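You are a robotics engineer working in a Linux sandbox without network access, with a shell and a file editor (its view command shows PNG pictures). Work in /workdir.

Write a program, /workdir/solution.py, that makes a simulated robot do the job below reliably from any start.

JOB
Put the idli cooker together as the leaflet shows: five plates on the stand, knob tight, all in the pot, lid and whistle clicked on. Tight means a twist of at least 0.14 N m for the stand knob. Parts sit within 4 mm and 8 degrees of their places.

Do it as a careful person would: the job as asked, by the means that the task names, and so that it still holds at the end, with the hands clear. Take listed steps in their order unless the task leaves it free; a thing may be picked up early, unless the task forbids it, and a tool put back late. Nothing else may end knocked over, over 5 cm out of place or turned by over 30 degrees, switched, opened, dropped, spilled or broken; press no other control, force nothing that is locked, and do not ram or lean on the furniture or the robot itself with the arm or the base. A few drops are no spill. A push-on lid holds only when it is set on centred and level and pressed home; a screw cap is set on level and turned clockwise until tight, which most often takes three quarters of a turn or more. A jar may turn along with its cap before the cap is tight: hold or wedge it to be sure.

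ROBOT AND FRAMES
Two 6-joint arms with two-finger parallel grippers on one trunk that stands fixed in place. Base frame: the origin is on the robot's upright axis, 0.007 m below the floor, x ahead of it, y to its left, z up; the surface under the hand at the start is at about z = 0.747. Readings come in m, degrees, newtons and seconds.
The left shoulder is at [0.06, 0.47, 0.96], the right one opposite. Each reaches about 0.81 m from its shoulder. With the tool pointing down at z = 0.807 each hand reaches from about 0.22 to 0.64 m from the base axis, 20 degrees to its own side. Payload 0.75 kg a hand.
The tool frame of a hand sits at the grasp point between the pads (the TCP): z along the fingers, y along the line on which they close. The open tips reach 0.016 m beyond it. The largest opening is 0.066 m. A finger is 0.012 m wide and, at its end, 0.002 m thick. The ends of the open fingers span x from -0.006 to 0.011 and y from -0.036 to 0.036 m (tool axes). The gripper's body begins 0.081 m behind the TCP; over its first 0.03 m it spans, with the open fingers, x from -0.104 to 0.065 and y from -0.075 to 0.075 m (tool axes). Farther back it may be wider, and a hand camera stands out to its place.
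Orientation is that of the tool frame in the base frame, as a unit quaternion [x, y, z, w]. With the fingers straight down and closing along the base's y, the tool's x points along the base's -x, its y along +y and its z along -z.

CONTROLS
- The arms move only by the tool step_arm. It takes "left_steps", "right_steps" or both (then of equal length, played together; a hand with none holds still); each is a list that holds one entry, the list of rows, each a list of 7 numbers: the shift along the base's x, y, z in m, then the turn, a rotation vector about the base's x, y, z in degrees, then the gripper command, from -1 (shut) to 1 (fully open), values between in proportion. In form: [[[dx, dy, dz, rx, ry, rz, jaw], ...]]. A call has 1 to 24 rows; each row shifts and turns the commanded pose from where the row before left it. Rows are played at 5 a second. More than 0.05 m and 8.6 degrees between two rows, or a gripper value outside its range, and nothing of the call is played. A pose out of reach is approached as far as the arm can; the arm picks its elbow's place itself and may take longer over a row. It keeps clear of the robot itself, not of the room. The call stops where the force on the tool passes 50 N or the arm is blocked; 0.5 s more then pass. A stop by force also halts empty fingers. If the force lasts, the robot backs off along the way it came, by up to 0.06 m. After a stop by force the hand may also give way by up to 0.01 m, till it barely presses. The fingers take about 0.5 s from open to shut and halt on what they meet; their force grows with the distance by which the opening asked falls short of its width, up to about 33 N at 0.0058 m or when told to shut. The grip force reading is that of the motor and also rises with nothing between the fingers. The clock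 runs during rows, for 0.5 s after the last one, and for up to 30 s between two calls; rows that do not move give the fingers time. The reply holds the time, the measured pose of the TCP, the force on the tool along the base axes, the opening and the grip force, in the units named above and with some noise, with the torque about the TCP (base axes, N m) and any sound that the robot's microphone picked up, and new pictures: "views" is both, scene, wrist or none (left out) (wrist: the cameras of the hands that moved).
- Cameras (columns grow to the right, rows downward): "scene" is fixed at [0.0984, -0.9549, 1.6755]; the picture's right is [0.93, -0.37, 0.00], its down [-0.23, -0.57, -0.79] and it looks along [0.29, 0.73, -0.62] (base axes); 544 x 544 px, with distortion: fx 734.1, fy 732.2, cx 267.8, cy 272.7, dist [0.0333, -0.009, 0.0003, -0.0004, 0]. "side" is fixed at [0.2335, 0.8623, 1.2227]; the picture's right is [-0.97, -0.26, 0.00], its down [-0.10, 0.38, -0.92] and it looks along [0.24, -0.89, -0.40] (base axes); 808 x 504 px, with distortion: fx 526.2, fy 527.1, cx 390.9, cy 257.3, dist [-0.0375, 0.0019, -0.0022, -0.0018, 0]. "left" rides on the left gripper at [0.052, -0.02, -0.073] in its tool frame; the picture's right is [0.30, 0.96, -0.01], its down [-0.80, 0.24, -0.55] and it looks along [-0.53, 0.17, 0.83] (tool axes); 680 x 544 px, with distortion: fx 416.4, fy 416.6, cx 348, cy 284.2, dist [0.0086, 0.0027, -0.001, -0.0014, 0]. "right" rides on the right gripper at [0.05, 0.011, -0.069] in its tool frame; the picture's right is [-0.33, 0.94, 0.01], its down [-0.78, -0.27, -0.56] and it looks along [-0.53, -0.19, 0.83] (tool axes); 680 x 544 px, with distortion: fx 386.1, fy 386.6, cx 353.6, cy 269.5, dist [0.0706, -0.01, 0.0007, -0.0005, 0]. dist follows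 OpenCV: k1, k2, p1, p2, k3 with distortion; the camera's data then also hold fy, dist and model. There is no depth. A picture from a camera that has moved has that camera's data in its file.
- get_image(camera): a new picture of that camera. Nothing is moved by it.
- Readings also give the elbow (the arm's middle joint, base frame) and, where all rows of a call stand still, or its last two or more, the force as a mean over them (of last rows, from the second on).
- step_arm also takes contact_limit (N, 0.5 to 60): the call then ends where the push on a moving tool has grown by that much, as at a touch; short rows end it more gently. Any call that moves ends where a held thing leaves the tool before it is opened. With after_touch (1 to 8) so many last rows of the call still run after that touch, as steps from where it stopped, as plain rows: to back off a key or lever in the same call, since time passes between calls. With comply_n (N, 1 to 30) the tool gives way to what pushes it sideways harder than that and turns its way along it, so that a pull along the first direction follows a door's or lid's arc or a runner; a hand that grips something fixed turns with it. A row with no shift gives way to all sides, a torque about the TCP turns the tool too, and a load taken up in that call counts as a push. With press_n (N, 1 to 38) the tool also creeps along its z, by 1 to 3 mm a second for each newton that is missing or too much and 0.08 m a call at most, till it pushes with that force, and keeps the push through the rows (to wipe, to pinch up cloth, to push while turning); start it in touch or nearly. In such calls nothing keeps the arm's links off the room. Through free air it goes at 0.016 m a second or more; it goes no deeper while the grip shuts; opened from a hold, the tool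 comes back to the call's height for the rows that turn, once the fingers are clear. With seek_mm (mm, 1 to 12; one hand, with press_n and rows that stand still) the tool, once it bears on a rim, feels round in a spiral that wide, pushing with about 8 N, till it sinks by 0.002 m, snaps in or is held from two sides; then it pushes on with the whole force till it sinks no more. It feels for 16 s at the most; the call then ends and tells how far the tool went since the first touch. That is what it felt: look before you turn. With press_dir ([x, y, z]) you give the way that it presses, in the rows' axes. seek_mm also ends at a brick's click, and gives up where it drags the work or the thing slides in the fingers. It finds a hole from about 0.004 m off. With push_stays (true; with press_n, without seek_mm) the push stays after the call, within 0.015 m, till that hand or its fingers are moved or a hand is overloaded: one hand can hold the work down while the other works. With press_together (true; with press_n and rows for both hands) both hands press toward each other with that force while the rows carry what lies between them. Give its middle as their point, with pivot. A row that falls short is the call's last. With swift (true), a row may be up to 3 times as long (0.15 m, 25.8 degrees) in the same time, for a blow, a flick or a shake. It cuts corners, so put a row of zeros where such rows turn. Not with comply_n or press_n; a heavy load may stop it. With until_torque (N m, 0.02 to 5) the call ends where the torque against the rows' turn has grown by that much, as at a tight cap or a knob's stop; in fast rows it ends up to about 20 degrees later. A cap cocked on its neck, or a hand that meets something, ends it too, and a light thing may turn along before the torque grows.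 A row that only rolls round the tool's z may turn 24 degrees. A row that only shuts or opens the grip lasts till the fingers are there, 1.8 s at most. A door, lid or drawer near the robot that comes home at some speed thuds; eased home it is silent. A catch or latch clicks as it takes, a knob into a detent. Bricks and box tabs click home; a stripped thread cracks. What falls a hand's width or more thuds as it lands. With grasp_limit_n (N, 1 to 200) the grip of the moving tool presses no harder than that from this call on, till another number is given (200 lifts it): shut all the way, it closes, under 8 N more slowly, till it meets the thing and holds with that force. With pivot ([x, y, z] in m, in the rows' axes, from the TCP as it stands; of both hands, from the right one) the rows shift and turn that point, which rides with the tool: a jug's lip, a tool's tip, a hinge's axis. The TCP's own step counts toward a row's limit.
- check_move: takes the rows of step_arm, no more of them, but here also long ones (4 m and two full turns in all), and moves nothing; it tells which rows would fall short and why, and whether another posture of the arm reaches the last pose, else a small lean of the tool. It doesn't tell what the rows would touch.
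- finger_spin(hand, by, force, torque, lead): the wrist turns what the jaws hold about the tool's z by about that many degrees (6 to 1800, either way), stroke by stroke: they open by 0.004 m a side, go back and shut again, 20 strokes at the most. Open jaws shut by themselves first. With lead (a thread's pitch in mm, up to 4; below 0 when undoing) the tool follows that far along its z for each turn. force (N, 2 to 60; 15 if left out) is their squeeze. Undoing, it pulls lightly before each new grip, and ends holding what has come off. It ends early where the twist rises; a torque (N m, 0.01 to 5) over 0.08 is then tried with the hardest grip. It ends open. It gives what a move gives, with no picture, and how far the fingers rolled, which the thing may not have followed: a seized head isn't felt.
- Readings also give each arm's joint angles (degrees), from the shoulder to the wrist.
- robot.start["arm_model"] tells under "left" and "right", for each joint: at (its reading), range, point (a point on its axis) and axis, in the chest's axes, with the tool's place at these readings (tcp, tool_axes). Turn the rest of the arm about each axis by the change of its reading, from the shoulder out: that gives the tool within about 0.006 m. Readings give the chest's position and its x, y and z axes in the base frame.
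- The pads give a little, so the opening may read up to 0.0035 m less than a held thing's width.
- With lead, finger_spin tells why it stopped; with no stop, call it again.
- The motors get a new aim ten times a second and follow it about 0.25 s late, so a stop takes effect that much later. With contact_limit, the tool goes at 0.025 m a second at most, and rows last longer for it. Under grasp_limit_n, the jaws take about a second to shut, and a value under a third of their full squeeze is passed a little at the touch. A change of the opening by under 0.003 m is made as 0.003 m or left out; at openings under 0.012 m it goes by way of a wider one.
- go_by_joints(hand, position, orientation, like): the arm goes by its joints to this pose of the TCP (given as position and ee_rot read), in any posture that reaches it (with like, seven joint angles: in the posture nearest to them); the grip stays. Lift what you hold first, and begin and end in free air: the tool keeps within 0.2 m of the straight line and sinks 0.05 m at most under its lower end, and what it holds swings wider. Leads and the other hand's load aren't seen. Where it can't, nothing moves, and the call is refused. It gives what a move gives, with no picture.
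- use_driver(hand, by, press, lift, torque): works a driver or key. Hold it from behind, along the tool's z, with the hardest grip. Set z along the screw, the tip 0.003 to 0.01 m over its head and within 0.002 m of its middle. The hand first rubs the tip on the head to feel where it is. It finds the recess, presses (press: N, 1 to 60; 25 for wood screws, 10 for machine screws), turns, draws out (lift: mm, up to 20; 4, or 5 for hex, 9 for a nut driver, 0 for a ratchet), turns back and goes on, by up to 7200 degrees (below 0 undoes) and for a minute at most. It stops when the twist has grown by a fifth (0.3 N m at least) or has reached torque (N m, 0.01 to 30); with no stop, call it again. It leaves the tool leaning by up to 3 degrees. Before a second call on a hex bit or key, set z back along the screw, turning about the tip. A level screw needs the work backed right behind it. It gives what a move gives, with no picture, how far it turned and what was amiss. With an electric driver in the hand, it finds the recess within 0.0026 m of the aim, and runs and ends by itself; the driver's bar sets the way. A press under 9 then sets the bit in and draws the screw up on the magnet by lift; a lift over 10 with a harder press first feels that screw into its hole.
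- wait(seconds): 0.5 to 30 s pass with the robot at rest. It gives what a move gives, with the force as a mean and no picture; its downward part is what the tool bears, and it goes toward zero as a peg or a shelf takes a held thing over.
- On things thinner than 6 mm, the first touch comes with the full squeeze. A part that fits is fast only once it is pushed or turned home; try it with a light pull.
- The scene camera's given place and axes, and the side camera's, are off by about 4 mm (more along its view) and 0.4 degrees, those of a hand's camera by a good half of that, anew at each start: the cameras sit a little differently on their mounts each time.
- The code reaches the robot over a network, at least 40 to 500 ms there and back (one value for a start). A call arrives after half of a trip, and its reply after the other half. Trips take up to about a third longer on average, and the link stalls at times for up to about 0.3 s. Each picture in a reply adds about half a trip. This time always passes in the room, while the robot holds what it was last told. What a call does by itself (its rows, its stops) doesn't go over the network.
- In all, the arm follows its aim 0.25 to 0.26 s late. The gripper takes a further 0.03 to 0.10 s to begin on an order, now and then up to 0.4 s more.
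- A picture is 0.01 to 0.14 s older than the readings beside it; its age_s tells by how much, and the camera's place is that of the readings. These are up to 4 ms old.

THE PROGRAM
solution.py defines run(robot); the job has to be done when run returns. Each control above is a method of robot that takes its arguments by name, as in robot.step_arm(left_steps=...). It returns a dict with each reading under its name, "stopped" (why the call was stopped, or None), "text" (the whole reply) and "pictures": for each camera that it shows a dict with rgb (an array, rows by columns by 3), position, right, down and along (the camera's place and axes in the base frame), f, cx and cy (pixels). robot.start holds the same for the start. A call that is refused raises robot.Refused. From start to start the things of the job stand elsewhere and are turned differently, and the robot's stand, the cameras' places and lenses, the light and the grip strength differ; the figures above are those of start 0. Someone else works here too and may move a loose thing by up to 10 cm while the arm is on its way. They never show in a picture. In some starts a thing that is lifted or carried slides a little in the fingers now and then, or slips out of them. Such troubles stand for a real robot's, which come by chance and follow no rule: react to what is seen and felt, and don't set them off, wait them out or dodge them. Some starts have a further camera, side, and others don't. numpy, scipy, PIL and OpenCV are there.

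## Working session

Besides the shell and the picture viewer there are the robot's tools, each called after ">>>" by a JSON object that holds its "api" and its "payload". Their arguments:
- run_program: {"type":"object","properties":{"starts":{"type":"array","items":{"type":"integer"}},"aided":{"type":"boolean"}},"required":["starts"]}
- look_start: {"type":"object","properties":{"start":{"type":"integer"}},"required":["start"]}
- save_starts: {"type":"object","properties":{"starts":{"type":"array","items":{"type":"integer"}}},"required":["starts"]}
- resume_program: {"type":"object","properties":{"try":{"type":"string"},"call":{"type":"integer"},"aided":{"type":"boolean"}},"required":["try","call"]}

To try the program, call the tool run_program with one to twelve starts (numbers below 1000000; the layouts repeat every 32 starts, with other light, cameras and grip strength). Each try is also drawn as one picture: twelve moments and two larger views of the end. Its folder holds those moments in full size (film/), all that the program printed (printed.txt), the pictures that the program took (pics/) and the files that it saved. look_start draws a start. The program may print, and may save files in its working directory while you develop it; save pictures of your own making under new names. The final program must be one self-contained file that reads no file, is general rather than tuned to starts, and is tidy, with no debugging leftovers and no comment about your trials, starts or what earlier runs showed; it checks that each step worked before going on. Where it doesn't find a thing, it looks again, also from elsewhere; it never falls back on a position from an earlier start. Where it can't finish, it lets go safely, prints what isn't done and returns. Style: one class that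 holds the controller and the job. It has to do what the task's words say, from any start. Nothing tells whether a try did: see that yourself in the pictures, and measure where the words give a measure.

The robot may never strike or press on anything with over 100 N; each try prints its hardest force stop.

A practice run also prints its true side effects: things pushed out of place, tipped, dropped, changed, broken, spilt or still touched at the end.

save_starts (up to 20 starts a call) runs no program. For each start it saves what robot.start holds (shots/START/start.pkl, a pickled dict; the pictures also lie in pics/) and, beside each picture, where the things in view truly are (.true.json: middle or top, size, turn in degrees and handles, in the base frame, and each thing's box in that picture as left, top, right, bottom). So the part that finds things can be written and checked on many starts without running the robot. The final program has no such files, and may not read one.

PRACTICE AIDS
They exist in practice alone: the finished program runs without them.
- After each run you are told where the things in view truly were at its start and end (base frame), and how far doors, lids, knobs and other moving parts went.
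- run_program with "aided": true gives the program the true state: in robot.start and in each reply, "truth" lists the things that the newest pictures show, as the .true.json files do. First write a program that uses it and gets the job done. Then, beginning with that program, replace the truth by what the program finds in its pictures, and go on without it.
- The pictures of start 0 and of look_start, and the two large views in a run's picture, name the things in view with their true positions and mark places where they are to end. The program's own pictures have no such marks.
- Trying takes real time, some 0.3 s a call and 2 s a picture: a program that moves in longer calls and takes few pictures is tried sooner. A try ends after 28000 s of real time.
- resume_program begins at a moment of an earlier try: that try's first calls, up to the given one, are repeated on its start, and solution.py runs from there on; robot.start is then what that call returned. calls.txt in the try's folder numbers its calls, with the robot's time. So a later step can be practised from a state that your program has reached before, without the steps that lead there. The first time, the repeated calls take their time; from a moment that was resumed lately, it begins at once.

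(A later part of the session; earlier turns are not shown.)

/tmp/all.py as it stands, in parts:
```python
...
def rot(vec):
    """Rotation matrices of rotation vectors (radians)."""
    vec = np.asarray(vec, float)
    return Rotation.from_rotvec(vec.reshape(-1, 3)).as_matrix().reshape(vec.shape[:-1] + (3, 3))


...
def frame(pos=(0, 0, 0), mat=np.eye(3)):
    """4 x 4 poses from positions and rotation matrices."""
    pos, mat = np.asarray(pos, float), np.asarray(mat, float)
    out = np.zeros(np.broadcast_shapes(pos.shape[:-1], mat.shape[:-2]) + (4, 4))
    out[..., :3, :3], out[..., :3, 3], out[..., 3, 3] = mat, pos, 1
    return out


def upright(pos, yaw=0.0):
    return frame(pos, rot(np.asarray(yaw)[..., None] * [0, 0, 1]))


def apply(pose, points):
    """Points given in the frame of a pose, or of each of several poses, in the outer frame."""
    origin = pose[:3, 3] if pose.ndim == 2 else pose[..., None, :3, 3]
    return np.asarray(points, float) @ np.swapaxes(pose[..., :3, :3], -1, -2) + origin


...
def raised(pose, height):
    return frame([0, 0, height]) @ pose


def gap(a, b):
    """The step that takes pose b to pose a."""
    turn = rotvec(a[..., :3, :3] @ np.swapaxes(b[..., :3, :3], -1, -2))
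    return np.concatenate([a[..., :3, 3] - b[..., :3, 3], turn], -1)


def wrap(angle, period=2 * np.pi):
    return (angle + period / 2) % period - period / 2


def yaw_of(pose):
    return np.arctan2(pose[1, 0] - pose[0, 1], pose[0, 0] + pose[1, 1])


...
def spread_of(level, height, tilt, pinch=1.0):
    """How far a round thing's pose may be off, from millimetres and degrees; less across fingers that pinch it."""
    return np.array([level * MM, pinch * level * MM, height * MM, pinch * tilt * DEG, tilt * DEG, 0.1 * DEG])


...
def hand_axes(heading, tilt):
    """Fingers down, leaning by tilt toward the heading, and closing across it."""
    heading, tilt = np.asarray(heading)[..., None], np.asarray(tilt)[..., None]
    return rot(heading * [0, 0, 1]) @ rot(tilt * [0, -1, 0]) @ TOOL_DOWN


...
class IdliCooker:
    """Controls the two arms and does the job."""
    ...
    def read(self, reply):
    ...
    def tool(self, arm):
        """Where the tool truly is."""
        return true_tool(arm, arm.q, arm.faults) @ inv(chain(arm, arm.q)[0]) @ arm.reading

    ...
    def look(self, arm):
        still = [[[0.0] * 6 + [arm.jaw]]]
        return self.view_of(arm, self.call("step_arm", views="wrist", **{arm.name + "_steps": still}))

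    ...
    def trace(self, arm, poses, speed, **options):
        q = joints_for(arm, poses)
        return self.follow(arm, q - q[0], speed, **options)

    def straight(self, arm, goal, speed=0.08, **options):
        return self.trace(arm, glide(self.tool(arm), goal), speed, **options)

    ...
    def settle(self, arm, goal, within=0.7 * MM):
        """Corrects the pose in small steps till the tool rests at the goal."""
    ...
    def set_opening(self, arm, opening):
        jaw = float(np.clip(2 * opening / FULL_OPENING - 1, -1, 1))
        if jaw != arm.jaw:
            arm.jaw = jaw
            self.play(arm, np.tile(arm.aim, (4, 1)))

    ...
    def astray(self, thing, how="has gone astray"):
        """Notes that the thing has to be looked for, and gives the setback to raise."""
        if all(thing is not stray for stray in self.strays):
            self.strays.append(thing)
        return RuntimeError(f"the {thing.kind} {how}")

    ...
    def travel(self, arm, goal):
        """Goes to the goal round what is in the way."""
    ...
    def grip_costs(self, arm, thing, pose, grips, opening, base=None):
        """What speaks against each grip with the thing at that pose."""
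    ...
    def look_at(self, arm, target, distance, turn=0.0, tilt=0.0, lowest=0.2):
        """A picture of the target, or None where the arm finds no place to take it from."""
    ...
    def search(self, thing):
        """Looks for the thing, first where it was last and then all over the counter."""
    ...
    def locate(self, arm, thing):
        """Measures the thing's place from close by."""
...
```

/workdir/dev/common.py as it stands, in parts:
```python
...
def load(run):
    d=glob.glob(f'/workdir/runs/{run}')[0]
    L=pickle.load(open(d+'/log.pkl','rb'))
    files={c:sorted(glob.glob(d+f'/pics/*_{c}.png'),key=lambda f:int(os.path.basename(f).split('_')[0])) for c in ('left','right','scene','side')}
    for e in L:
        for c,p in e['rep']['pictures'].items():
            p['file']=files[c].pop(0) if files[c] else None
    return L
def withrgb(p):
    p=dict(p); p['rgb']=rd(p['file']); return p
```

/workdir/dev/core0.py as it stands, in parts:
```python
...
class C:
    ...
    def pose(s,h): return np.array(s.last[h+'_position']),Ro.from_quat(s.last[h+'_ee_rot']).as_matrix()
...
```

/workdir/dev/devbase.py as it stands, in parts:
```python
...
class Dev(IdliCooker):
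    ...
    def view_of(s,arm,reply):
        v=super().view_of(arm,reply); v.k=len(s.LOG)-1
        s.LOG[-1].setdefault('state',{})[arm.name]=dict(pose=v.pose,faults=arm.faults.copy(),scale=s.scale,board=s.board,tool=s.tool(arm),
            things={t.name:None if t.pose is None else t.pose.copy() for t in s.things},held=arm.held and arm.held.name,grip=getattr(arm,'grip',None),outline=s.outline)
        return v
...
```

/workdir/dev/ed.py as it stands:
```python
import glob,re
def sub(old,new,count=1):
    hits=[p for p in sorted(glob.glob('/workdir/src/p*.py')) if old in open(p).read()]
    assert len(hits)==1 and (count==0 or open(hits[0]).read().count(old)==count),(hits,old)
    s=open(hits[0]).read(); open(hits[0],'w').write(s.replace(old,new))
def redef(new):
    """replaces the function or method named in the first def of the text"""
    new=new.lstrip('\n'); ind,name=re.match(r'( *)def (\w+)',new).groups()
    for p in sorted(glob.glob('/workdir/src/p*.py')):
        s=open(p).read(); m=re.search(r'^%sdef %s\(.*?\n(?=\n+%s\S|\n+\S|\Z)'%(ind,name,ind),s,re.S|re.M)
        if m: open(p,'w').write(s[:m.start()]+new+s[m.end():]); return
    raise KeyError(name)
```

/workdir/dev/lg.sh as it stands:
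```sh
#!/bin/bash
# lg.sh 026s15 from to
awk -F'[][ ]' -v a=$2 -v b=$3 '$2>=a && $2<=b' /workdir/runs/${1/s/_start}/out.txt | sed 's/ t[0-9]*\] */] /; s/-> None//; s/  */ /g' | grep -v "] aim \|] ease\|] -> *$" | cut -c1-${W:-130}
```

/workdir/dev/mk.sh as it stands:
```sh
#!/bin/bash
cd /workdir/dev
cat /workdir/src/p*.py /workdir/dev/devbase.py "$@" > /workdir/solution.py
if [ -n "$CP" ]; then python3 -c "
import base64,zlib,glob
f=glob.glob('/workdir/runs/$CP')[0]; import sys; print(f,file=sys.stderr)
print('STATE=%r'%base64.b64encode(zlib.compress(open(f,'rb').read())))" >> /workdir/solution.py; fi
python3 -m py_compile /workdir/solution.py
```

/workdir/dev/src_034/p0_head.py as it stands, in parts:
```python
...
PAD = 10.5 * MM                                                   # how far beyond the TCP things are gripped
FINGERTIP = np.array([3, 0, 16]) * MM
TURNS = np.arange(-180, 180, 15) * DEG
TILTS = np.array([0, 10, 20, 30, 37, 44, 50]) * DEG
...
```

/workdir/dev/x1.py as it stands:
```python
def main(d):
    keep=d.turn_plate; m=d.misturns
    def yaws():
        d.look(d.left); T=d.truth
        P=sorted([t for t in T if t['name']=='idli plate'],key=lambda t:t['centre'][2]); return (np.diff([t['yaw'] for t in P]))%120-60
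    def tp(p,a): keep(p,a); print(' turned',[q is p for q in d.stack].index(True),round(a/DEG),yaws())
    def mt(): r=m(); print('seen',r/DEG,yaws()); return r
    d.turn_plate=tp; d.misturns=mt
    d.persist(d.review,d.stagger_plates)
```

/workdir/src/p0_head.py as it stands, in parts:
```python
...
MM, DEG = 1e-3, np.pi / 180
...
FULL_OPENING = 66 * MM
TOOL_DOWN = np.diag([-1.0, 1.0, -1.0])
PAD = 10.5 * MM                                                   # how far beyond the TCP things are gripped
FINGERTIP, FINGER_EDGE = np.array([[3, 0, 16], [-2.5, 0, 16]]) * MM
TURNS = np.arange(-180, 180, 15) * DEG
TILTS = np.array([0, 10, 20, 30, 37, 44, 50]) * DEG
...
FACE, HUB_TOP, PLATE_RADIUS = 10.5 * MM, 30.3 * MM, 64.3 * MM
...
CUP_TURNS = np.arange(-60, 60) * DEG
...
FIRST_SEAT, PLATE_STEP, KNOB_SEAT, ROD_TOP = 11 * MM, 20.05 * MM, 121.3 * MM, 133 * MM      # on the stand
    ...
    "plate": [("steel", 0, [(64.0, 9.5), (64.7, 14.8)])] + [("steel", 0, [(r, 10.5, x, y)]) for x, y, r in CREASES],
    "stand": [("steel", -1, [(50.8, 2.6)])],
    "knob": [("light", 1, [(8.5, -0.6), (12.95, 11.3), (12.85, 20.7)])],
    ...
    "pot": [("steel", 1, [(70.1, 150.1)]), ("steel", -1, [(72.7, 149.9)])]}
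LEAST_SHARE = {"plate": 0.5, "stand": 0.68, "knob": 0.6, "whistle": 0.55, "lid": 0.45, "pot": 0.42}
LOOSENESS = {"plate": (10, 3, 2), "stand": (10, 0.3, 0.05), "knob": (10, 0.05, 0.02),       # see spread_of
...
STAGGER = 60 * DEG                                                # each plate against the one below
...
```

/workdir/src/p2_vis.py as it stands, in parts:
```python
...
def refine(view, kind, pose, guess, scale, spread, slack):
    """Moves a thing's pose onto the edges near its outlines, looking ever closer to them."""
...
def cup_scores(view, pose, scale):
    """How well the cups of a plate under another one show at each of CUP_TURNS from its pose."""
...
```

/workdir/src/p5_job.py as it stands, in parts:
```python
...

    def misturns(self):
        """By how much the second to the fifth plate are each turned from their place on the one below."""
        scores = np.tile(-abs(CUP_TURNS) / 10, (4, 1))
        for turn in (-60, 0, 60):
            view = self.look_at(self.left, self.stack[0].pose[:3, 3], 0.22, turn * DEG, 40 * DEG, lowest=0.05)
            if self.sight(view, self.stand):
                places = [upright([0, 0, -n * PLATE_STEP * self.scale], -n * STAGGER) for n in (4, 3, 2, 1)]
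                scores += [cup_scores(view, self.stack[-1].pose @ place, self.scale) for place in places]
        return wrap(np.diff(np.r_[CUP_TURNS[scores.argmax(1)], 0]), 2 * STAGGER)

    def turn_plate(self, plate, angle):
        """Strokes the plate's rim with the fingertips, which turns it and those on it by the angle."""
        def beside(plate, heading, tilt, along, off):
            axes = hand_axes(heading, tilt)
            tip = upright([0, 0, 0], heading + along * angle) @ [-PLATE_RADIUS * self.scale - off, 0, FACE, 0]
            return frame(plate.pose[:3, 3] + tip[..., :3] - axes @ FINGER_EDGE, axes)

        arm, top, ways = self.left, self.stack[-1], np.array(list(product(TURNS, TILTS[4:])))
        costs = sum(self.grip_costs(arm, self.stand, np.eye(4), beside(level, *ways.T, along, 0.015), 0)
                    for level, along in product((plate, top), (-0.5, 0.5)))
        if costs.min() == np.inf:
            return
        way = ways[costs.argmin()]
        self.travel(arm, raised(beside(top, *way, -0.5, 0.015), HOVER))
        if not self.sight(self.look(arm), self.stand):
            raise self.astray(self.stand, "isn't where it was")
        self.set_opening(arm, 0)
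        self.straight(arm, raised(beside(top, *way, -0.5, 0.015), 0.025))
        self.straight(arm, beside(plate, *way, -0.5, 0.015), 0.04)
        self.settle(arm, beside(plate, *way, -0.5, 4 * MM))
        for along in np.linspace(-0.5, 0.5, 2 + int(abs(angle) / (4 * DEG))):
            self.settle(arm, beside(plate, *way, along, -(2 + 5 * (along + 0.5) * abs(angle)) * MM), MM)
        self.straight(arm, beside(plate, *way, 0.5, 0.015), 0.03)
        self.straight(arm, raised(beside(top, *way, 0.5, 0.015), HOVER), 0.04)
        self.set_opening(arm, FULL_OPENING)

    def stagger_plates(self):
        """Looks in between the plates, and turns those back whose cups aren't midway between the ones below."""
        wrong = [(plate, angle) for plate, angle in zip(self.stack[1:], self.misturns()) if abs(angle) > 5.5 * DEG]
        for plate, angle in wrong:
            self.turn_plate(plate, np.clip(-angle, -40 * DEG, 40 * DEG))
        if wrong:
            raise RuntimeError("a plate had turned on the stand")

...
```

```bash
cd /workdir/dev && ./lg.sh 037s79 0 100 | grep -v "settle\|travel" | tail -32; python3 - <<'E'
from lib import *
L=load('037_start79')
for k,e in enumerate(L):
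    if 'turn_plate' in e['tag'] and k>40:
        T=e['rep']['truth']; P=sorted([t for t in T if t['name']=='idli plate'],key=lambda t:t['centre'][2]); st=[t for t in T if t['name']=='idli stand']
        print(k,e['tag'][-6:],(np.array(e['rep']['left_position'])*1e3).round(1),[int(t['yaw']) for t in st+P],P[-1]['centre'] if P else '')
E
```

```text
[1] review 
[3] stagger_plates 
[3] misturns 
[5] sight view5 stand -> True <438.3 118.1 761.6 y24 t0.0>
[7] sight view7 stand -> False <438.3 118.1 761.6 y24 t0.0>
[10] sight view10 stand -> True <441.1 118.9 761.6 y23 t0.0>
[10] -> [0.0698, -0.1396, 0.5411, -0.0524] 
[11] turn_plate plate 3 0.1396
[14] sight view14 stand -> True <437.8 118.5 761.6 y4 t0.0>
[29] turn_plate plate 1 -0.5411
[31] sight view31 stand -> True <437.2 117.0 761.6 y4 t0.0>
[70] RAISE stagger_plates : a plate had turned on the stand
[70] review 
[74] stagger_plates 
[74] misturns 
[77] sight view77 stand -> False <437.2 117.0 761.6 y4 t0.0>
[79] sight view79 stand -> False <437.2 117.0 761.6 y4 t0.0>
[82] sight view82 stand -> False <437.2 117.0 761.6 y4 t0.0>
[82] -> [0.0, 0.0, 0.0, 0.0] 
[83] cpu 7
41 settle [459.1 185.4 850.1] [-69, -29, 34, 85, 176, -144] [0.44, 0.116, 0.865]
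42 settle [458.9 184.9 850.1] [-69, -29, 34, 86, 177, -143] [0.44, 0.116, 0.865]
43 settle [460.  184.7 851. ] [-69, -29, 34, 86, 177, -143] [0.44, 0.116, 0.865]
44 settle [461.9 184.2 850.7] [-69, -29, 34, 86, 175, -145] [0.44, 0.116, 0.865]
45 settle [463.  184.  850.4] [-69, -29, 34, 86, 175, -145] [0.44, 0.116, 0.865]
46 settle [465.2 182.4 848.4] [-69, -29, 34, 86, 175, -145] [0.44, 0.116, 0.865]
47 settle [466.9 182.5 848.6] [-69, -29, 34, 86, 175, -145] [0.44, 0.116, 0.865]
48 settle [467.4 183.4 848.5] [-69, -29, 34, 86, 175, -145] [0.44, 0.116, 0.865]
49 settle [468.6 183.7 850.5] [-69, -29, 34, 86, 175, -145] [0.44, 0.116, 0.865]
50 settle [467.7 182.  849.9] [-69, -29, 34, 86, 175, -145] [0.44, 0.116, 0.865]
51 settle [470.1 180.9 851.1] [-69, -29, 34, 86, 174, -145] [0.44, 0.116, 0.865]
52 settle [471.3 180.5 850.9] [-69, -29, 34, 86, 174, -146] [0.44, 0.116, 0.865]
53 settle [474.7 178.3 850.7] [-69, -29, 34, 85, 173, -147] [0.44, 0.116, 0.865]
54 settle [478.7 175.8 850.6] [-69, -29, 34, 85, 168, -151] [0.44, 0.116, 0.865]
55 settle [481.9 173.4 850.4] [-69, -29, 34, 85, 164, -155] [0.439, 0.116, 0.865]
56 settle [484.7 171.  850.8] [-69, -29, 34, 85, 161, -158] [0.439, 0.116, 0.865]
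57 settle [485.3 170.3 850.6] [-69, -29, 34, 85, 161, -159] [0.439, 0.116, 0.865]
58 settle [485.4 169.9 850.6] [-69, -29, 34, 85, 160, -160] [0.439, 0.116, 0.865]
59 settle [485.2 169.5 850.6] [-69, -29, 34, 85, 160, -160] [0.439, 0.116, 0.865]
60 settle [483.9 170.1 850. ] [-69, -29, 34, 85, 161, -159] [0.439, 0.116, 0.865]
61 settle [484.4 168.2 850.1] [-69, -29, 33, 85, 160, -160] [0.439, 0.116, 0.865]
62 settle [485.3 166.6 850.3] [-69, -29, 33, 85, 158, -162] [0.439, 0.115, 0.865]
63 settle [485.9 166.1 850.9] [-69, -29, 33, 85, 158, -162] [0.439, 0.115, 0.865]
64 settle [486.3 165.8 851.4] [-69, -29, 33, 85, 157, -163] [0.439, 0.115, 0.865]
65 settle [487.1 166.2 851.8] [-69, -29, 33, 85, 157, -163] [0.439, 0.115, 0.865]
66 settle [486.6 166.7 850.5] [-69, -29, 33, 85, 158, -162] [0.439, 0.115, 0.865]
67 _plate [500.1 181.2 848.7] [-69, -29, 33, 85, 158, -162] [0.439, 0.115, 0.865]
68 _plate [502.1 182.6 919.3] [-69, -29, 33, 85, 158, -162] [0.439, 0.115, 0.865]
69 _plate [502.5 183.  921.5] [-69, -29, 33, 85, 158, -162] [0.439, 0.115, 0.865]
```

```bash
cd /workdir/dev && python3 - <<'E'
import re
s=open('/workdir/src/p2_vis.py').read()
for n in ('outline_marks','cup_guess','refine','match'):
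    m=re.search(r'^def %s\(.*?\n(?=\n\n)'%n,s,re.S|re.M)
    if m: print(m.group(0))
E
```

```text
def outline_marks(view, pose, outlines, scale, reach):
    """Points on a round thing's outlines with the edge pixels next to them and their normals,
    and how many of its points are in sight."""
    marks, in_sight = [], 0
    for tone, sign, circles in outlines:
        spokes = np.vstack([circle(radius * MM, z * MM, 90 if sign else 60) for radius, z, *_ in circles])
        points = spokes + np.r_[circles[0][2:] or (0, 0), 0] * MM
        pixels = project(view, apply(pose, scale * points))
        normals = project(view, apply(pose, scale * (points + np.cross([0, 0, 0.01], spokes)))) - pixels
        normals = normals[:, ::-1] * [-1, 1] / (norm(normals, axis=1)[:, None] + 1e-9)
        span = np.clip(reach * view.focal[0] / norm(apply(pose, scale * points) - view.pose[:3, 3], axis=1), 2.5, 40)
        lines = pixels[:, None] + (np.linspace(-1, 1, 41) * span[:, None])[..., None] * normals[:, None]
        keep = sample(view.clear, lines).all(1)
        if len(circles) > 1:
            keep &= np.isin(np.arange(len(points)), cv2.convexHull(pixels.astype(np.float32), returnPoints=False))
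        values = sample(view.tones[tone], lines)
        slopes = (values[:, 2:] - values[:, :-2]) * 10 / span[:, None]
        slopes = sign * slopes if sign else 2 * np.maximum(abs(slopes) - gaussian_filter(abs(slopes), (0, 0.025 / reach)), 0)
        best = (slopes * np.hanning(79)[20:-20])[:, 1:-1].argmax(1) + 1
        a, b, c = (slopes[np.arange(len(best)), best + k] for k in (-1, 0, 1))
        offset = (best - 19 + np.clip((a - c) / np.minimum(2 * (a + c - 2 * b), -1e-9), -1, 1)) * span / 20
        found = keep & (b > 0.025) & (b >= np.maximum(a, c))
        marks.append((points[found], (pixels + offset[:, None] * normals)[found], normals[found]))
        in_sight += keep.sum()
    return [np.vstack(column) for column in zip(*marks)], in_sight

def cup_guess(view, guess, scale):
    """The pose of a plate near the guess at which its wall and cups lie best on the picture's edges."""
    cells = np.dstack([*np.mgrid[-80:81, -80:81] * MM, np.full((161, 161), FACE)])
    pixels = project(view, apply(guess, scale * cells))
    flat = sample(view.tones["steel"], pixels)
    slope = cv2.Sobel(flat, -1, 0, 1) + 1j * cv2.Sobel(flat, -1, 1, 0)
    slope -= gaussian_filter(slope, 1.5)
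    grain = gaussian_filter(slope**2 / (abs(slope) ** 2 + 0.01) * sample(view.clear, pixels), 0.8)
    spokes = np.exp(1j * np.arange(0, 360, 15) * DEG)
    x, y, turns = np.mgrid[-12:13:1.5, -12:13:1.5, -60 * DEG:60 * DEG:2.5 * DEG].reshape(3, -1, 1, 1)
    turned = np.exp(1j * turns) * (CREASES[:, :2] @ [[1], [1j]] + CREASES[:, 2:] * spokes)
    met = grain[np.int32(turned.real + x + 80.5), np.int32(turned.imag + y + 80.5)]
    best = np.argmax(((met @ spokes**-2).sum(1) * np.exp(-2j * turns.ravel())).real)
    return guess @ upright(np.array([x.flat[best], y.flat[best], 0]) * MM * scale, turns.flat[best])

def refine(view, kind, pose, guess, scale, spread, slack):
    """Moves a thing's pose onto the edges near its outlines, looking ever closer to them."""
    guess = guess @ upright([0, 0, 0], yaw_of(inv(guess) @ pose))
    for reach in (slack, max(0.6 * slack, 2.5 * MM), 2.2 * MM, 1.2 * MM):
        marks, in_sight = outline_marks(view, pose, OUTLINES[kind], scale, reach)
        if len(marks[0]) < 12:
            return None
        density = view.focal[0] / norm(apply(pose, scale * marks[0]) - view.pose[:3, 3], axis=1).mean()
        pose, misses, info = fit_pose(view, pose, *marks, guess, spread, scale, EDGE_NOISE, max(0.4, reach * density / 4))
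    count = np.sum(abs(misses) < max(0.7, 0.4 * MM * density))
    return Record(pose=pose, info=info, count=count, share=count / in_sight)

def match(view, kind, guess, scale, spread, expected=True, slack=6 * MM):
    """The fit of a thing near the guess, or None. Fewer edges will do right where it is expected,
    or where a plate's holes show."""
    starts, holes = [guess], 0
    if kind == "plate":
        slack, spread = 3.5 * MM, np.r_[spread[:5], 1]
        starts += [cup_guess(view, raised(guess, height * MM), scale) for height in (0, -3.5, 3.5)]
        starts += [fit.pose for start in starts if (fit := match_holes(view, start, scale, spread))]
    fits = [refine(view, kind, start, guess, scale, spread, slack) for start in starts]
    fit = max(filter(None, fits), key=lambda fit: fit.count, default=None)
    if not fit:
        return None
    if kind == "plate":
        thirds = fit.pose @ upright([0, 0, 0], np.array([0, 120, 240]) * DEG)
        counts = [len(hole_marks(view, pose, scale, 1.2 * MM)[1]) for pose in thirds]
        fit.pose, holes = thirds[np.argmax(counts)], max(counts)
    proof = 0.6 if holes >= 5 or expected and apart(fit.pose, guess) < 3 * MM else 1
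    return fit if fit.share >= proof * LEAST_SHARE[kind] and fit.count >= proof * 36 else None
```

```bash
cd /workdir/dev && cat > e_tmp.py <<'E'
from ed import *
sub('''    "stand": [("steel", -1, [(50.8''','''    "stack": [("steel", 0, [(r, z + 20.05 * n)]) for n in range(5) for r, z in ((64.0, 9.5), (64.7, 14.8))],
    "stand": [("steel", -1, [(50.8''')
E
python3 e_tmp.py; cat > side.py <<'E'
from lib import *
import sys
def cases(run,cp=None):
    L=load(run); d=IdliCooker.__new__(IdliCooker); d.__dict__.update(pickle.load(open(glob.glob('/workdir/runs/%s'%(cp or run+'/cp_step6*'))[0],'rb')))
    top=d.stack[-1].pose; y0=None
    for k,e in enumerate(L):
        if 'left' in e.get('state',{}) and ('misturns' in e['tag'] or 'turn_plate' in e['tag'] or run[:3]=='036' and k<11):
            r=dict(e['rep']); r['pictures']={c:withrgb(p) for c,p in r['pictures'].items()}; d.read(r); v=d.view_of(d.left,r); v.k=k
            P=sorted([t for t in r['truth'] if t['name']=='idli plate'],key=lambda t:t['centre'][2])
            if len(P)==5: y0=np.array([t['yaw'] for t in P])-90
            yield d,v,y0
if __name__=='__main__':
  for run,cp in (('036_start79','034_start79/cp_step7*'),('037_start79','034_start79/cp_step6*')):
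    for d,v,true in cases(run,cp):
        g=frame(d.stack[0].pose[:3,3]); fit=refine(v,'stack',g,g,d.scale,spread_of(5,3,1),5*MM)
        S=np.array([cup_scores(v,fit.pose@frame([0,0,i*PLATE_STEP*d.scale]),d.scale) for i in range(4)])
        print(v.k,(gap(fit.pose,g)/[MM,MM,MM,DEG,DEG,DEG]).round(1),fit.count,round(fit.share,2),' '.join('%d/%.1f/%.1f'%(wrap(CUP_TURNS[s.argmax()]/DEG-t,120),s.max(),s[abs(wrap(CUP_TURNS-CUP_TURNS[s.argmax()],120*DEG))>8*DEG].max()) for s,t in zip(S,true)))
E
python3 side.py
```

```text
3 [ 1.9  0.5 -1.1  0.  -0.5 -0. ] 186 0.34 1/0.9/0.6 0/1.1/0.7 3/1.0/0.8 1/1.7/0.7
5 [ 0.6  0.  -0.4 -0.1  0.   0. ] 158 0.29 10/1.5/1.2 1/1.5/0.6 1/2.7/1.3 16/2.4/2.3
8 [ 1.8  0.1 -0.8 -0.1 -0.5 -0. ] 205 0.37 0/0.9/0.5 -2/1.5/0.8 -1/1.9/1.0 1/3.3/1.2
10 [ 2.4  0.4 -1.4  0.2 -0.5  0. ] 194 0.36 1/0.9/0.7 1/1.9/0.8 1/1.8/0.4 1/2.6/1.4
5 [-0.6 -0.  -0.4 -0.3 -0.   0. ] 183 0.35 -2/1.7/0.8 -1/2.3/2.0 -1/4.0/3.8 2/8.1/4.2
7 [ 0.5  0.5 -0.6  0.2 -0.2 -0. ] 173 0.34 1/2.2/1.0 4/1.2/1.1 4/4.5/2.5 0/6.2/4.8
10 [-0.1  0.3 -0.7 -0.1  0.   0. ] 186 0.36 -3/1.7/0.4 0/3.0/1.1 -1/4.6/2.9 0/9.2/4.7
14 [-0.5 -1.1 -0.6 -0.6 -0.1  0. ] 138 0.28 -57/0.4/0.3 22/0.7/0.5 1/0.8/0.6 -5/1.6/0.6
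31 [-1.2 -0.9 -0.8  0.2  0.3 -0. ] 135 0.26 -51/0.4/0.2 8/0.9/0.8 2/0.8/0.5 -3/2.2/0.9
77 [-2.9 -3.5 -0.2 -0.1  0.1  0. ] 207 0.39 1/1.1/0.5 1/2.7/2.4 7/4.1/3.7 2/8.4/5.4
79 [-1.4 -3.7 -0.9  0.3 -0.6  0. ] 188 0.36 2/2.0/1.0 4/2.4/1.5 4/4.5/2.1 7/5.4/4.8
82 [-1.6 -3.  -0.6  0.3 -0.4 -0. ] 168 0.32 1/1.2/0.4 0/3.0/0.8 0/4.5/2.3 -1/6.3/4.4
```

```bash
cd /workdir/dev && cat > e_tmp.py <<'E'
from ed import *
redef('''
    def misturns(self):
        """By how much the second to the fifth plate are each turned from their place on the one below."""
        self.locate(self.left, self.stand)
        scores = np.tile(-abs(CUP_TURNS) / 10, (4, 1))
        places = [upright([0, 0, -n * PLATE_STEP * self.scale], -n * STAGGER) for n in (4, 3, 2, 1)]
        for turn in (-70, -25, 25, 70):
            view = self.look_at(self.left, self.stack[0].pose[:3, 3], 0.22, turn * DEG, 40 * DEG, lowest=0.05)
            if view:
                top = self.sight_rims(view)
                scores += [cup_scores(view, top @ place, self.scale) for place in places]
        return wrap(np.diff(np.r_[CUP_TURNS[scores.argmax(1)], 0]), 2 * STAGGER)
''')
sub('''    def misturns(self):''','''    def sight_rims(self, view):
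        """The top plate's pose by the rims of all five in a picture from the side."""
        top = self.stack[-1].pose
        fit = refine(view, "stack", top, top, self.scale, spread_of(5, 3, 1), 5 * MM)
        if not fit or fit.share < LEAST_SHARE["stack"]:
            raise self.astray(self.stand, "isn't where it was")
        return fit.pose

    def misturns(self):''')
sub('z + 20.05 * n','z - 20.05 * n')
sub('LEAST_SHARE = {"plate": 0.5, ','LEAST_SHARE = {"plate": 0.5, "stack": 0.15, ')
redef('''
    def turn_plate(self, plate, angle):
        """Strokes the plate's rim with the fingertips, which turns it and those on it by the angle."""
        def beside(heading, tilt, along, off):
            axes = hand_axes(heading, tilt)
            tip = upright([0, 0, 0], heading + (along - 0.5) * angle) @ [-PLATE_RADIUS * self.scale - off, 0, FACE, 0]
            return frame(middle + tip[..., :3] - axes @ FINGERTIP, axes)

        arm, top, middle = self.left, self.stack[-1].pose, plate.pose[:3, 3]
        ways, above = np.array(list(product(TURNS, TILTS[4:]))), top[2, 3] - middle[2] + 0.03
        costs = sum(self.grip_costs(arm, self.stand, frame([0, 0, height]), beside(*ways.T, along, 0.02), FULL_OPENING)
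                    for height, along in product((0, above), (0, 1)))
        if costs.min() == np.inf:
            return
        at = partial(beside, *ways[costs.argmin()])
        self.travel(arm, raised(at(0, 0.02), above))
        middle = middle + gap(self.sight_rims(self.look(arm)), top)[:3]
        self.set_opening(arm, 0)
        self.straight(arm, at(0, 0.02), 0.04)
        self.settle(arm, at(0, 6 * MM))
        for along in np.linspace(0, 1, 2 + int(abs(angle) / (5 * DEG))):
            self.settle(arm, at(along, -(1.5 + 4 * along * abs(angle)) * MM), MM)
        self.straight(arm, at(1, 0.02), 0.03)
        self.straight(arm, raised(at(1, 0.02), above), 0.04)
        self.set_opening(arm, FULL_OPENING)
''')
sub('''FINGERTIP, FINGER_EDGE = np.array([[3, 0, 16], [-2.5, 0, 16]]) * MM
''','''FINGERTIP = np.array([3, 0, 16]) * MM
''')
sub('''- off, 0, FACE, 0]''','''- off, 0, 7 * MM, 0]''')
E
python3 e_tmp.py; CP=034_start79/cp_step6* ./mk.sh x1.py
```

```text
/workdir/runs/034_start79/cp_step6_381.pkl
```

>>> {"api": "resume_program", "payload": {"try": "034_start79", "call": 381, "aided": true}}

```text
start 79: the program ran to its end; ended at 941 s after 143 calls; force stops 0; side effects: none; picture: runs/038_start79/film.png
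truly, at the start (base frame, m): idli pot middle [0.595, -0.088, 0.835], turned -84.0 degrees; idli stand middle [0.448, 0.115, 0.826], turned -70.0 degrees; idli plate middle [0.391, 0.24, 0.776], turned 140.0 degrees; idli plate middle [0.314, 0.446, 0.776], turned -122.0 degrees; idli plate middle [0.531, 0.261, 0.776], turned 136.0 degrees; idli plate middle [0.513, 0.433, 0.776], turned 7.0 degrees; idli plate middle [0.571, 0.12, 0.776], turned -14.0 degrees; stand knob middle [0.474, 0.011, 0.772], turned -26.0 degrees; idli pot lid middle [0.39, -0.129, 0.786], turned -14.0 degrees; whistle middle [0.361, 0.04, 0.772], turned -111.0 degrees; green board middle [0.474, 0.145, 0.756], turned -84.0 degrees; yellow sweet box right front ear middle [0.595, -0.307, 0.751], turned to -0.0 degrees (shut 90.0, open 0.0)
truly, at the end (base frame, m): idli pot middle [0.595, -0.088, 0.835], turned -84.0 degrees; idli stand middle [0.444, 0.103, 0.826], turned -70.0 degrees; idli plate middle [0.445, 0.103, 0.845], turned 156.0 degrees; idli plate middle [0.445, 0.104, 0.865], turned -144.0 degrees; idli plate middle [0.444, 0.104, 0.806], turned 32.0 degrees; idli plate middle [0.444, 0.103, 0.826], turned 91.0 degrees; idli plate middle [0.445, 0.104, 0.787], turned -30.0 degrees; stand knob middle [0.335, 0.002, 0.772], turned -11.0 degrees; idli pot lid middle [0.39, -0.129, 0.786], turned -14.0 degrees; whistle middle [0.361, 0.04, 0.772], turned -111.0 degrees; green board middle [0.474, 0.145, 0.756], turned -84.0 degrees; yellow sweet box right side middle [0.605, -0.408, 0.751], turned to 0.0 degrees (shut 90.0, open 0.0); yellow sweet box right back ear middle [0.615, -0.507, 0.751], turned to 0.0 degrees (shut 90.0, open 0.0); mango sweet middle [0.748, -0.072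, 0.795], turned 98.0 degrees; yellow sweet box right front ear middle [0.595, -0.307, 0.751], turned to -0.0 degrees (shut 90.0, open 0.0); mango sweet middle [0.75, -0.137, 0.795], turned 95.0 degrees
truly, parts that move: yellow sweet box right front ear turns from 90 (shut) to 0 (open) degrees: -0 at the start, -0 to -0 on the way, -0 at the end; yellow sweet box right side turns from 90 (shut) to 0 (open) degrees: 0 at the start, 0 to 0 on the way, 0 at the end; yellow sweet box right back ear turns from 90 (shut) to 0 (open) degrees: 0 at the start, 0 to 0 on the way, 0 at the end; yellow sweet box right lid wing turns from 90 (shut) to 0 (open) degrees: 0 at the start, 0 to 0 on the way, 0 at the end
seen [  4.  -8.  27. -19.] [  3.  -8.  28. -19.]
 turned 2 8 [  3.  -2.  28. -19.]
 turned 3 -27 [  3.  -2.   9. -20.]
 turned 4 19 [ 2. -1.  8.  2.]
Setback: a plate had turned on the stand.
seen [ 2. -3.  6.  5.] [ 2. -1.  8.  2.]
 turned 3 -6 [ 2. -1.  5.  0.]
Setback: a plate had turned on the stand.
seen [ 4. -2.  5.  0.] [ 2. -1.  5.  0.]
```

```bash
cd /workdir/dev && sed -i 's/^    keep=d.turn_plate/    for a in d.arms: a.blocked=[]; a.strength=12\n    keep=d.turn_plate/' x1.py && CP=031_start69/cp_step6* ./mk.sh x1.py
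```

```text
/workdir/runs/031_start69/cp_step6_414.pkl
```

>>> {"api": "resume_program", "payload": {"try": "031_start69", "call": 414, "aided": true}}

```text
start 69: the program ran to its end; ended at 1512 s after 472 calls; force stops 0; side effects: none; picture: runs/039_start69/film.png
truly, at the start (base frame, m): idli pot middle [0.55, -0.039, 0.832], turned -90.0 degrees; idli stand middle [0.378, 0.148, 0.823], turned 61.0 degrees; idli plate middle [0.329, 0.276, 0.771], turned 59.0 degrees; idli plate middle [0.289, 0.438, 0.771], turned -29.0 degrees; idli plate middle [0.504, 0.323, 0.771], turned -143.0 degrees; idli plate middle [0.51, 0.509, 0.771], turned -86.0 degrees; idli plate middle [0.552, 0.141, 0.771], turned 109.0 degrees; stand knob middle [0.295, 0.125, 0.767], turned -158.0 degrees; idli pot lid middle [0.387, -0.057, 0.781], turned 84.0 degrees; whistle middle [0.344, 0.075, 0.767], turned 150.0 degrees; green board middle [0.434, 0.187, 0.75], turned -83.0 degrees
truly, at the end (base frame, m): idli pot middle [0.55, -0.039, 0.832], turned -90.0 degrees; idli stand middle [0.571, 0.325, 0.823], turned 88.0 degrees; idli plate middle [0.572, 0.325, 0.842], turned 44.0 degrees; idli plate middle [0.571, 0.325, 0.862], turned 103.0 degrees; idli plate middle [0.571, 0.325, 0.782], turned -150.0 degrees; idli plate middle [0.572, 0.325, 0.822], turned -32.0 degrees; idli plate middle [0.572, 0.325, 0.802], turned -89.0 degrees; stand knob middle [0.295, 0.125, 0.767], turned -158.0 degrees; idli pot lid middle [0.387, -0.057, 0.781], turned 84.0 degrees; whistle middle [0.397, 0.358, 0.767], turned -150.0 degrees; green board middle [0.434, 0.187, 0.75], turned -83.0 degrees; idli cooker leaflet middle [0.758, 0.267, 0.877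], turned -90.0 degrees; napkin middle [0.575, 0.699, 0.759], its own corners [[0.558, 0.647, 0.745], [0.509, 0.736, 0.768], [0.523, 0.724, 0.759], [0.649, 0.642, 0.745]], 29% lying open; yellow sweet box right back ear middle [0.585, -0.462, 0.746], turned to 0.0 degrees (shut 90.0, open 0.0); yellow sweet box right side middle [0.574, -0.364, 0.746], turned to 0.0 degrees (shut 90.0, open 0.0); yellow sweet box right lid wing middle [0.606, -0.558, 0.746], turned to 0.0 degrees (shut 90.0, open 0.0)
truly, parts that move: yellow sweet box right back ear turns from 90 (shut) to 0 (open) degrees: 0 at the start, 0 to 0 on the way, 0 at the end; yellow sweet box right side turns from 90 (shut) to 0 (open) degrees: 0 at the start, 0 to 0 on the way, 0 at the end; yellow sweet box right lid wing turns from 90 (shut) to 0 (open) degrees: 0 at the start, 0 to 0 on the way, 0 at the end; yellow sweet box right front ear turns from 90 (shut) to 0 (open) degrees: -0 at the start, -0 to -0 on the way, -0 at the end; yellow sweet box inner wall turns from 90 (shut) to 0 (open) degrees: 0 at the start, 0 to 0 on the way, 0 at the end; yellow sweet box wall top turns from 90 (shut) to 0 (open) degrees: -0 at the start, -0 to -0 on the way, -0 at the end; yellow sweet box front wall turns from 90 (shut) to 0 (open) degrees: -0 at the start, -0 to -0 on the way, -0 at the end
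seen [ 10. -45.  30.   2.] [  9. -44.  31.   0.]
 turned 1 -10 [  2. -45.  32.  -1.]
 turned 2 40 [ 1. -9. 32.  0.]
Setback: the stand isn't where it was.
seen [  2. -10.  32.   0.] [ 1. -9. 32.  0.]
 turned 2 10 [ 2. -8. 32.  0.]
Setback: the stand isn't where it was.
seen [ 1. -8. 32.  0.] [ 2. -8. 32.  0.]
 turned 2 8 [ 1. -7. 32.  0.]
 turned 3 -32 [ 2. -8. 17.  0.]
Setback: a plate had turned on the stand.
seen [ 2. -8. 17.  0.] [ 2. -8. 17.  0.]
 turned 2 8 [ 2. -4. 17.  0.]
 turned 3 -17 [ 2. -4. 16.  0.]
Setback: a plate had turned on the stand.
seen [ 1. -4. 17.  0.] [ 2. -4. 16.  0.]
 turned 3 -17 [ 2. -4. 14.  0.]
Setback: a plate had turned on the stand.
seen [ 1. -5. 13.  3.] [ 2. -4. 14.  0.]
 turned 3 -13 [ 2. -4. 12.  0.]
Setback: a plate had turned on the stand.
seen [ 0. -3. 11.  1.] [ 2. -4. 12.  0.]
 turned 3 -11 [ 2. -4. 15. -1.]
Setback: a plate had turned on the stand.
seen [-1. -2. 15. -1.] [ 2. -4. 15. -1.]
 turned 3 -15 [ 2. -4. 12. -1.]
Setback: a plate had turned on the stand.
seen [ 0. -3. 11.  0.] [ 2. -4. 12. -1.]
 turned 3 -11 [ 1. -3. 16. -1.]
Setback: a plate had turned on the stand.
```

```bash
cd /workdir/dev && grep -n "turn_plate\|RAISE" ../runs/039_start69/out.txt | cut -c1-100 | sed -n 3,22p | awk '{printf "%s | ", $0} END{print ""}' | sed 's/  */ /g'; cat > t2.py <<'E'
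from lib import *
import sys
run,cp,a,b=sys.argv[1],sys.argv[2],int(sys.argv[3]),int(sys.argv[4])
L=load(run); d=IdliCooker.__new__(IdliCooker); d.__dict__.update(pickle.load(open(glob.glob('/workdir/runs/%s/cp_step6*'%cp)[0],'rb')))
c0=None
for k in range(a,b):
    e=L[k]; d.read(e['rep']); t=d.tool(d.left); tip=apply(t,FINGERTIP)
    T=e['rep']['truth']; P=sorted([t for t in T if t['name']=='idli plate'],key=lambda t:t['centre'][2]); st=[t for t in T if t['name']=='idli stand']
    if c0 is None: c0=np.array(P[3]['centre']); R=rot([0,0,yaw_of(t@frame(mat=TOOL_DOWN))]); t0=tip; print(tip,yaw_of(t@frame(mat=TOOL_DOWN))/DEG,np.arccos(-t[2,2])/DEG,d.left.q/DEG)
    print(k,e['tag'][-6:],(((tip-c0)@R)*1e3).round(1),[int(t['yaw']) for t in st+P],((np.array(P[3]['centre'])-c0)@R*1e3).round(),st[0]['tilt'],P[3]['tilt'])
E
k=$(grep "turn_plate plate" ../runs/039_start69/out.txt | grep -v RAISE| sed -n 10p | sed 's/\[\([0-9]*\).*/\1/'); python3 t2.py 039_start69 031_start69 $((k+4)) $((k+30))
```

```text
36:[74 t820] turn_plate plate 3 -0.5236 | 38:[76 t824] RAISE turn_plate plate 3 -0.5236 : the stand isn't where it was | 57:[96 t876] turn_plate plate 4 0.1745 | 64:[124 t908] turn_plate plate 3 -0.5585 | 66:[126 t912] RAISE turn_plate plate 3 -0.5585 : the stand isn't where it was | 85:[146 t964] turn_plate plate 4 0.1396 | 91:[167 t991] turn_plate plate 3 -0.5585 | 102:[207 t1034] RAISE stagger_plates : a plate had turned on the stand | 119:[226 t1081] turn_plate plate 4 0.1396 | 125:[247 t1107] turn_plate plate 3 -0.2967 | 133:[270 t1136] RAISE stagger_plates : a plate had turned on the stand | 149:[288 t1181] turn_plate plate 3 -0.2967 | 157:[308 t1207] RAISE stagger_plates : a plate had turned on the stand | 173:[326 t1254] turn_plate plate 3 -0.2269 | 180:[356 t1288] RAISE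 stagger_plates : a plate had turned on the stand | 196:[374 t1335] turn_plate plate 3 -0.192 | 203:[392 t1360] RAISE stagger_plates : a plate had turned on the stand | 219:[411 t1408] turn_plate plate 3 -0.2618 | 226:[432 t1436] RAISE stagger_plates : a plate had turned on the stand | 242:[450 t1484] turn_plate plate 3 -0.192 | 
[0.46 0.31 0.83] -0.14111405838585678 36.83886047174987 [ 28.8  13.5 126.4 -67.   19.9  90.2]
292 _plate [-78.2 -11.9  -9.1] [87, -151, -89, -33, 43, 103] [0. 0. 0.] 0 0
293 settle [-67.6 -10.6 -10.2] [87, -151, -89, -33, 43, 103] [0. 0. 0.] 0 0
294 settle [-64.1 -10.   -9.5] [87, -151, -89, -33, 43, 103] [0. 0. 0.] 0 0
295 settle [-58.1  -8.  -10.7] [87, -151, -89, -33, 43, 103] [3. 0. 0.] 0 0
296 settle [-57.1  -8.7  -9.2] [88, -151, -89, -32, 44, 104] [4. 0. 0.] 0 1
297 settle [-56.3  -3.8  -7.6] [87, -151, -89, -33, 40, 100] [6. 1. 0.] 0 3
298 settle [-57.7  -3.9 -10. ] [87, -151, -89, -33, 40, 100] [6. 1. 0.] 0 0
299 settle [-55.9  -0.5  -8.4] [87, -151, -89, -33, 41, 101] [6. 1. 0.] 0 1
300 settle [-56.4   0.6  -7.6] [87, -151, -89, -33, 41, 101] [6. 1. 0.] 0 0
301 settle [-56.4   4.8  -7.3] [87, -151, -89, -33, 41, 101] [6. 1. 0.] 0 0
302 settle [-57.4   5.6  -9.5] [87, -151, -89, -33, 41, 101] [6. 1. 0.] 0 0
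303 settle [-56.9   8.5  -8.5] [87, -151, -89, -33, 41, 101] [6. 1. 0.] 0 0
304 settle [-56.2  10.5  -9.3] [87, -151, -89, -33, 41, 101] [6. 1. 0.] 0 0
305 _plate [-78.1  15.   -8.1] [87, -151, -89, -33, 41, 101] [6. 1. 0.] 0 0
306 _plate [-80.6  12.3  41.9] [87, -151, -89, -33, 41, 101] [6. 1. 0.] 0 0
307 _plate [-80.3  12.2  42.4] [87, -151, -89, -33, 41, 101] [6. 1. 0.] 0 0
308 plates [-80.3  12.2  42.4] [87, -151, -89, -33, 41, 101] [6. 1. 0.] 0 0
309 travel [-222.    52.4  133.6] [87, -151, -89, -33, 41, 101] [6. 1. 0.] 0 0
310 review [-222.4   52.4  133.6] [87, -151, -89, -33, 41, 101] [6. 1. 0.] 0 0
311 travel [-106.7 -244.2  242.1] [87, -151, -89, -33, 41, 101] [6. 1. 0.] 0 0
312 travel [ -99.8 -259.7  242.8] [87, -151, -89, -33, 41, 101] [6. 1. 0.] 0 0
313 review [ -99.8 -259.7  242.8] [87, -151, -89, -33, 41, 101] [6. 1. 0.] 0 0
314 travel [-28.7   8.7 232.9] [87, -151, -89, -33, 41, 101] [6. 1. 0.] 0 0
315 travel [-29.4   7.  109.5] [87, -151, -89, -33, 41, 101] [6. 1. 0.] 0 0
316 locate [-29.4   7.1 109.1] [87, -151, -89, -33, 41, 101] [6. 1. 0.] 0 0
317 travel [  2.6 103.8 -12.9] [87, -151, -89, -33, 41, 101] [6. 1. 0.] 0 0
```

```bash
cd /workdir/dev && cat > t1.py <<'E'
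from side import *
L=load('039_start69'); out=[]
for d,v,true in cases('039_start69','031_start69/cp_step6*'):
    if v.k>300: break
    top=L[v.k]['state']['left']['things'][d.stack[-1].name]
    fit=refine(v,'stack',top,top,d.scale,spread_of(5,3,1),5*MM)
    if 'turn_plate' in L[v.k]['tag']: print(v.k,(gap(fit.pose,top)/[MM,MM,MM,DEG,DEG,DEG]).round(1),fit.count,round(fit.share,2))
    else: out.append(round(float(fit.share),2))
print(out)
E
python3 t1.py
```

```text
21 [-0.   0.3  0.6  0.2 -0.2 -0. ] 171 0.31
46 [-0.   2.7 -1.2  1.2 -0.9 -0. ] 135 0.26
76 [ 0.5  0.3  1.3  0.6  0.1 -0. ] 80 0.15
98 [ 0.1  0.9 -0.5  0.4 -0.1  0. ] 164 0.31
126 [-0.2  1.3  1.   0.1  0.5  0. ] 80 0.15
148 [-0.2 -0.6  0.2  0.1 -0.   0. ] 180 0.34
169 [ 2.   3.  -0.3 -0.3  0.1  0. ] 187 0.34
228 [ 0.1  0.2  0.5  0.3 -0.1  0. ] 178 0.33
249 [ 0.9  1.7  0.2  1.2 -0.   0. ] 113 0.21
290 [ 1.3  0.3 -0.9  0.   0.4  0. ] 195 0.35
[0.18, 0.37, 0.34, 0.37, 0.37, 0.2, 0.35, 0.3, 0.33, 0.31, 0.18, 0.38, 0.33, 0.34, 0.43, 0.15, 0.37, 0.38, 0.32, 0.37, 0.15, 0.35, 0.36, 0.36, 0.36]
```

```bash
cd /workdir/dev && cat > e_tmp.py <<'E'
from ed import *
sub('"stack": 0.15','"stack": 0.08')
redef('''
    def turn_plate(self, plate, angle):
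        """Strokes the plate's rim with the fingertips, which turns it and those on it by the angle.
        The stroke spirals inward to stay in touch, as the stand gives way."""
        def beside(heading, tilt, along, off=2 * MM):
            axes, radius = hand_axes(heading, tilt), PLATE_RADIUS * (self.scale - along / 2) + off
            tip = rot(np.multiply.outer(heading + np.sign(angle) * along - angle / 2, [0, 0, 1])) @ [-radius, 0, 7 * MM]
            return frame(middle + tip - axes @ FINGERTIP, axes)

        self.locate(self.left, self.stand)
        arm, top, middle = self.left, self.stack[-1].pose, plate.pose[:3, 3]
        stroke, above = np.linspace(-7 * DEG, abs(angle), 12), top[2, 3] - middle[2] + 0.03
        ways = np.array(list(product(TURNS, TILTS[4:])))
        costs = sum(self.grip_costs(arm, self.stand, frame([0, 0, height]), beside(*ways.T, along, 0.02), FULL_OPENING)
                    for height, along in product((0, above), stroke[[0, -1]]))
        if costs.min() == np.inf:
            return
        at = partial(beside, *ways[costs.argmin()])
        self.travel(arm, raised(at(stroke[0], 0.02), above))
        middle = middle + gap(self.sight_rims(self.look(arm)), top)[:3]
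        self.set_opening(arm, 0)
        self.straight(arm, at(stroke[0], 0.02), 0.04)
        self.settle(arm, at(stroke[0]))
        self.trace(arm, np.array([at(along) for along in stroke]), 0.015)
        self.straight(arm, at(stroke[-1], 0.02), 0.03)
        self.straight(arm, raised(at(stroke[-1], 0.02), above), 0.04)
        self.set_opening(arm, FULL_OPENING)
''')
sub('np.clip(-angle, -40 * DEG, 40 * DEG)','np.clip(-angle, -25 * DEG, 25 * DEG)')
E
python3 e_tmp.py; CP=031_start69/cp_step6* ./mk.sh x1.py
```

```text
/workdir/runs/031_start69/cp_step6_414.pkl
```

>>> {"api": "resume_program", "payload": {"try": "031_start69", "call": 414, "aided": true}}

```text
start 69: the program ran to its end; ended at 1213 s after 221 calls; force stops 0; side effects: none; picture: runs/040_start69/film.png
truly, at the start (base frame, m): idli pot middle [0.55, -0.039, 0.832], turned -90.0 degrees; idli stand middle [0.378, 0.148, 0.823], turned 61.0 degrees; idli plate middle [0.329, 0.276, 0.771], turned 59.0 degrees; idli plate middle [0.289, 0.438, 0.771], turned -29.0 degrees; idli plate middle [0.504, 0.323, 0.771], turned -143.0 degrees; idli plate middle [0.51, 0.509, 0.771], turned -86.0 degrees; idli plate middle [0.552, 0.141, 0.771], turned 109.0 degrees; stand knob middle [0.295, 0.125, 0.767], turned -158.0 degrees; idli pot lid middle [0.387, -0.057, 0.781], turned 84.0 degrees; whistle middle [0.344, 0.075, 0.767], turned 150.0 degrees; green board middle [0.434, 0.187, 0.75], turned -83.0 degrees
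truly, at the end (base frame, m): idli pot middle [0.55, -0.039, 0.832], turned -90.0 degrees; idli stand middle [0.57, 0.338, 0.823], turned 100.0 degrees; idli plate middle [0.57, 0.338, 0.842], turned 42.0 degrees; idli plate middle [0.57, 0.338, 0.862], turned 102.0 degrees; idli plate middle [0.569, 0.338, 0.782], turned -139.0 degrees; idli plate middle [0.57, 0.339, 0.822], turned -17.0 degrees; idli plate middle [0.57, 0.339, 0.802], turned -76.0 degrees; stand knob middle [0.295, 0.125, 0.767], turned -158.0 degrees; idli pot lid middle [0.387, -0.057, 0.781], turned 84.0 degrees; whistle middle [0.397, 0.358, 0.767], turned -150.0 degrees; green board middle [0.434, 0.187, 0.75], turned -83.0 degrees; idli cooker leaflet middle [0.758, 0.267, 0.877], turned -90.0 degrees; mango sweet middle [0.712, -0.026, 0.79], turned 99.0 degrees; mango sweet middle [0.782, -0.018, 0.79], turned 97.0 degrees; mango sweet middle [0.714, -0.09, 0.79], turned 96.0 degrees; yellow sweet box right back ear middle [0.585, -0.462, 0.746], turned to 0.0 degrees (shut 90.0, open 0.0)
truly, parts that move: yellow sweet box right back ear turns from 90 (shut) to 0 (open) degrees: 0 at the start, 0 to 0 on the way, 0 at the end; yellow sweet box right side turns from 90 (shut) to 0 (open) degrees: 0 at the start, 0 to 0 on the way, 0 at the end; yellow sweet box right lid wing turns from 90 (shut) to 0 (open) degrees: 0 at the start, 0 to 0 on the way, 0 at the end; yellow sweet box right front ear turns from 90 (shut) to 0 (open) degrees: -0 at the start, -0 to -0 on the way, -0 at the end
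seen [ 10. -45.  31.   1.] [  9. -44.  31.   0.]
 turned 1 -10 [  6. -45.  32.  -1.]
 turned 2 25 [  6. -29.  32.   0.]
 turned 3 -25 [  5. -33.  10.   0.]
Setback: a plate had turned on the stand.
seen [  5. -32.  10.   0.] [  5. -33.  10.   0.]
 turned 2 25 [  6. -23.  10.   0.]
 turned 3 -10 [  6. -23.  -2.   1.]
Setback: a plate had turned on the stand.
seen [  5. -23.   0.   0.] [  6. -23.  -2.   1.]
 turned 2 23 [ 6. -8. -1.  0.]
Setback: a plate had turned on the stand.
seen [ 8. -9. -2.  1.] [ 6. -8. -1.  0.]
 turned 1 -8 [ 2. -7. -2.  1.]
 turned 2 9 [ 3. -1. -1.  0.]
Setback: a plate had turned on the stand.
seen [ 2.  0. -1.  0.] [ 3. -1. -1.  0.]
```

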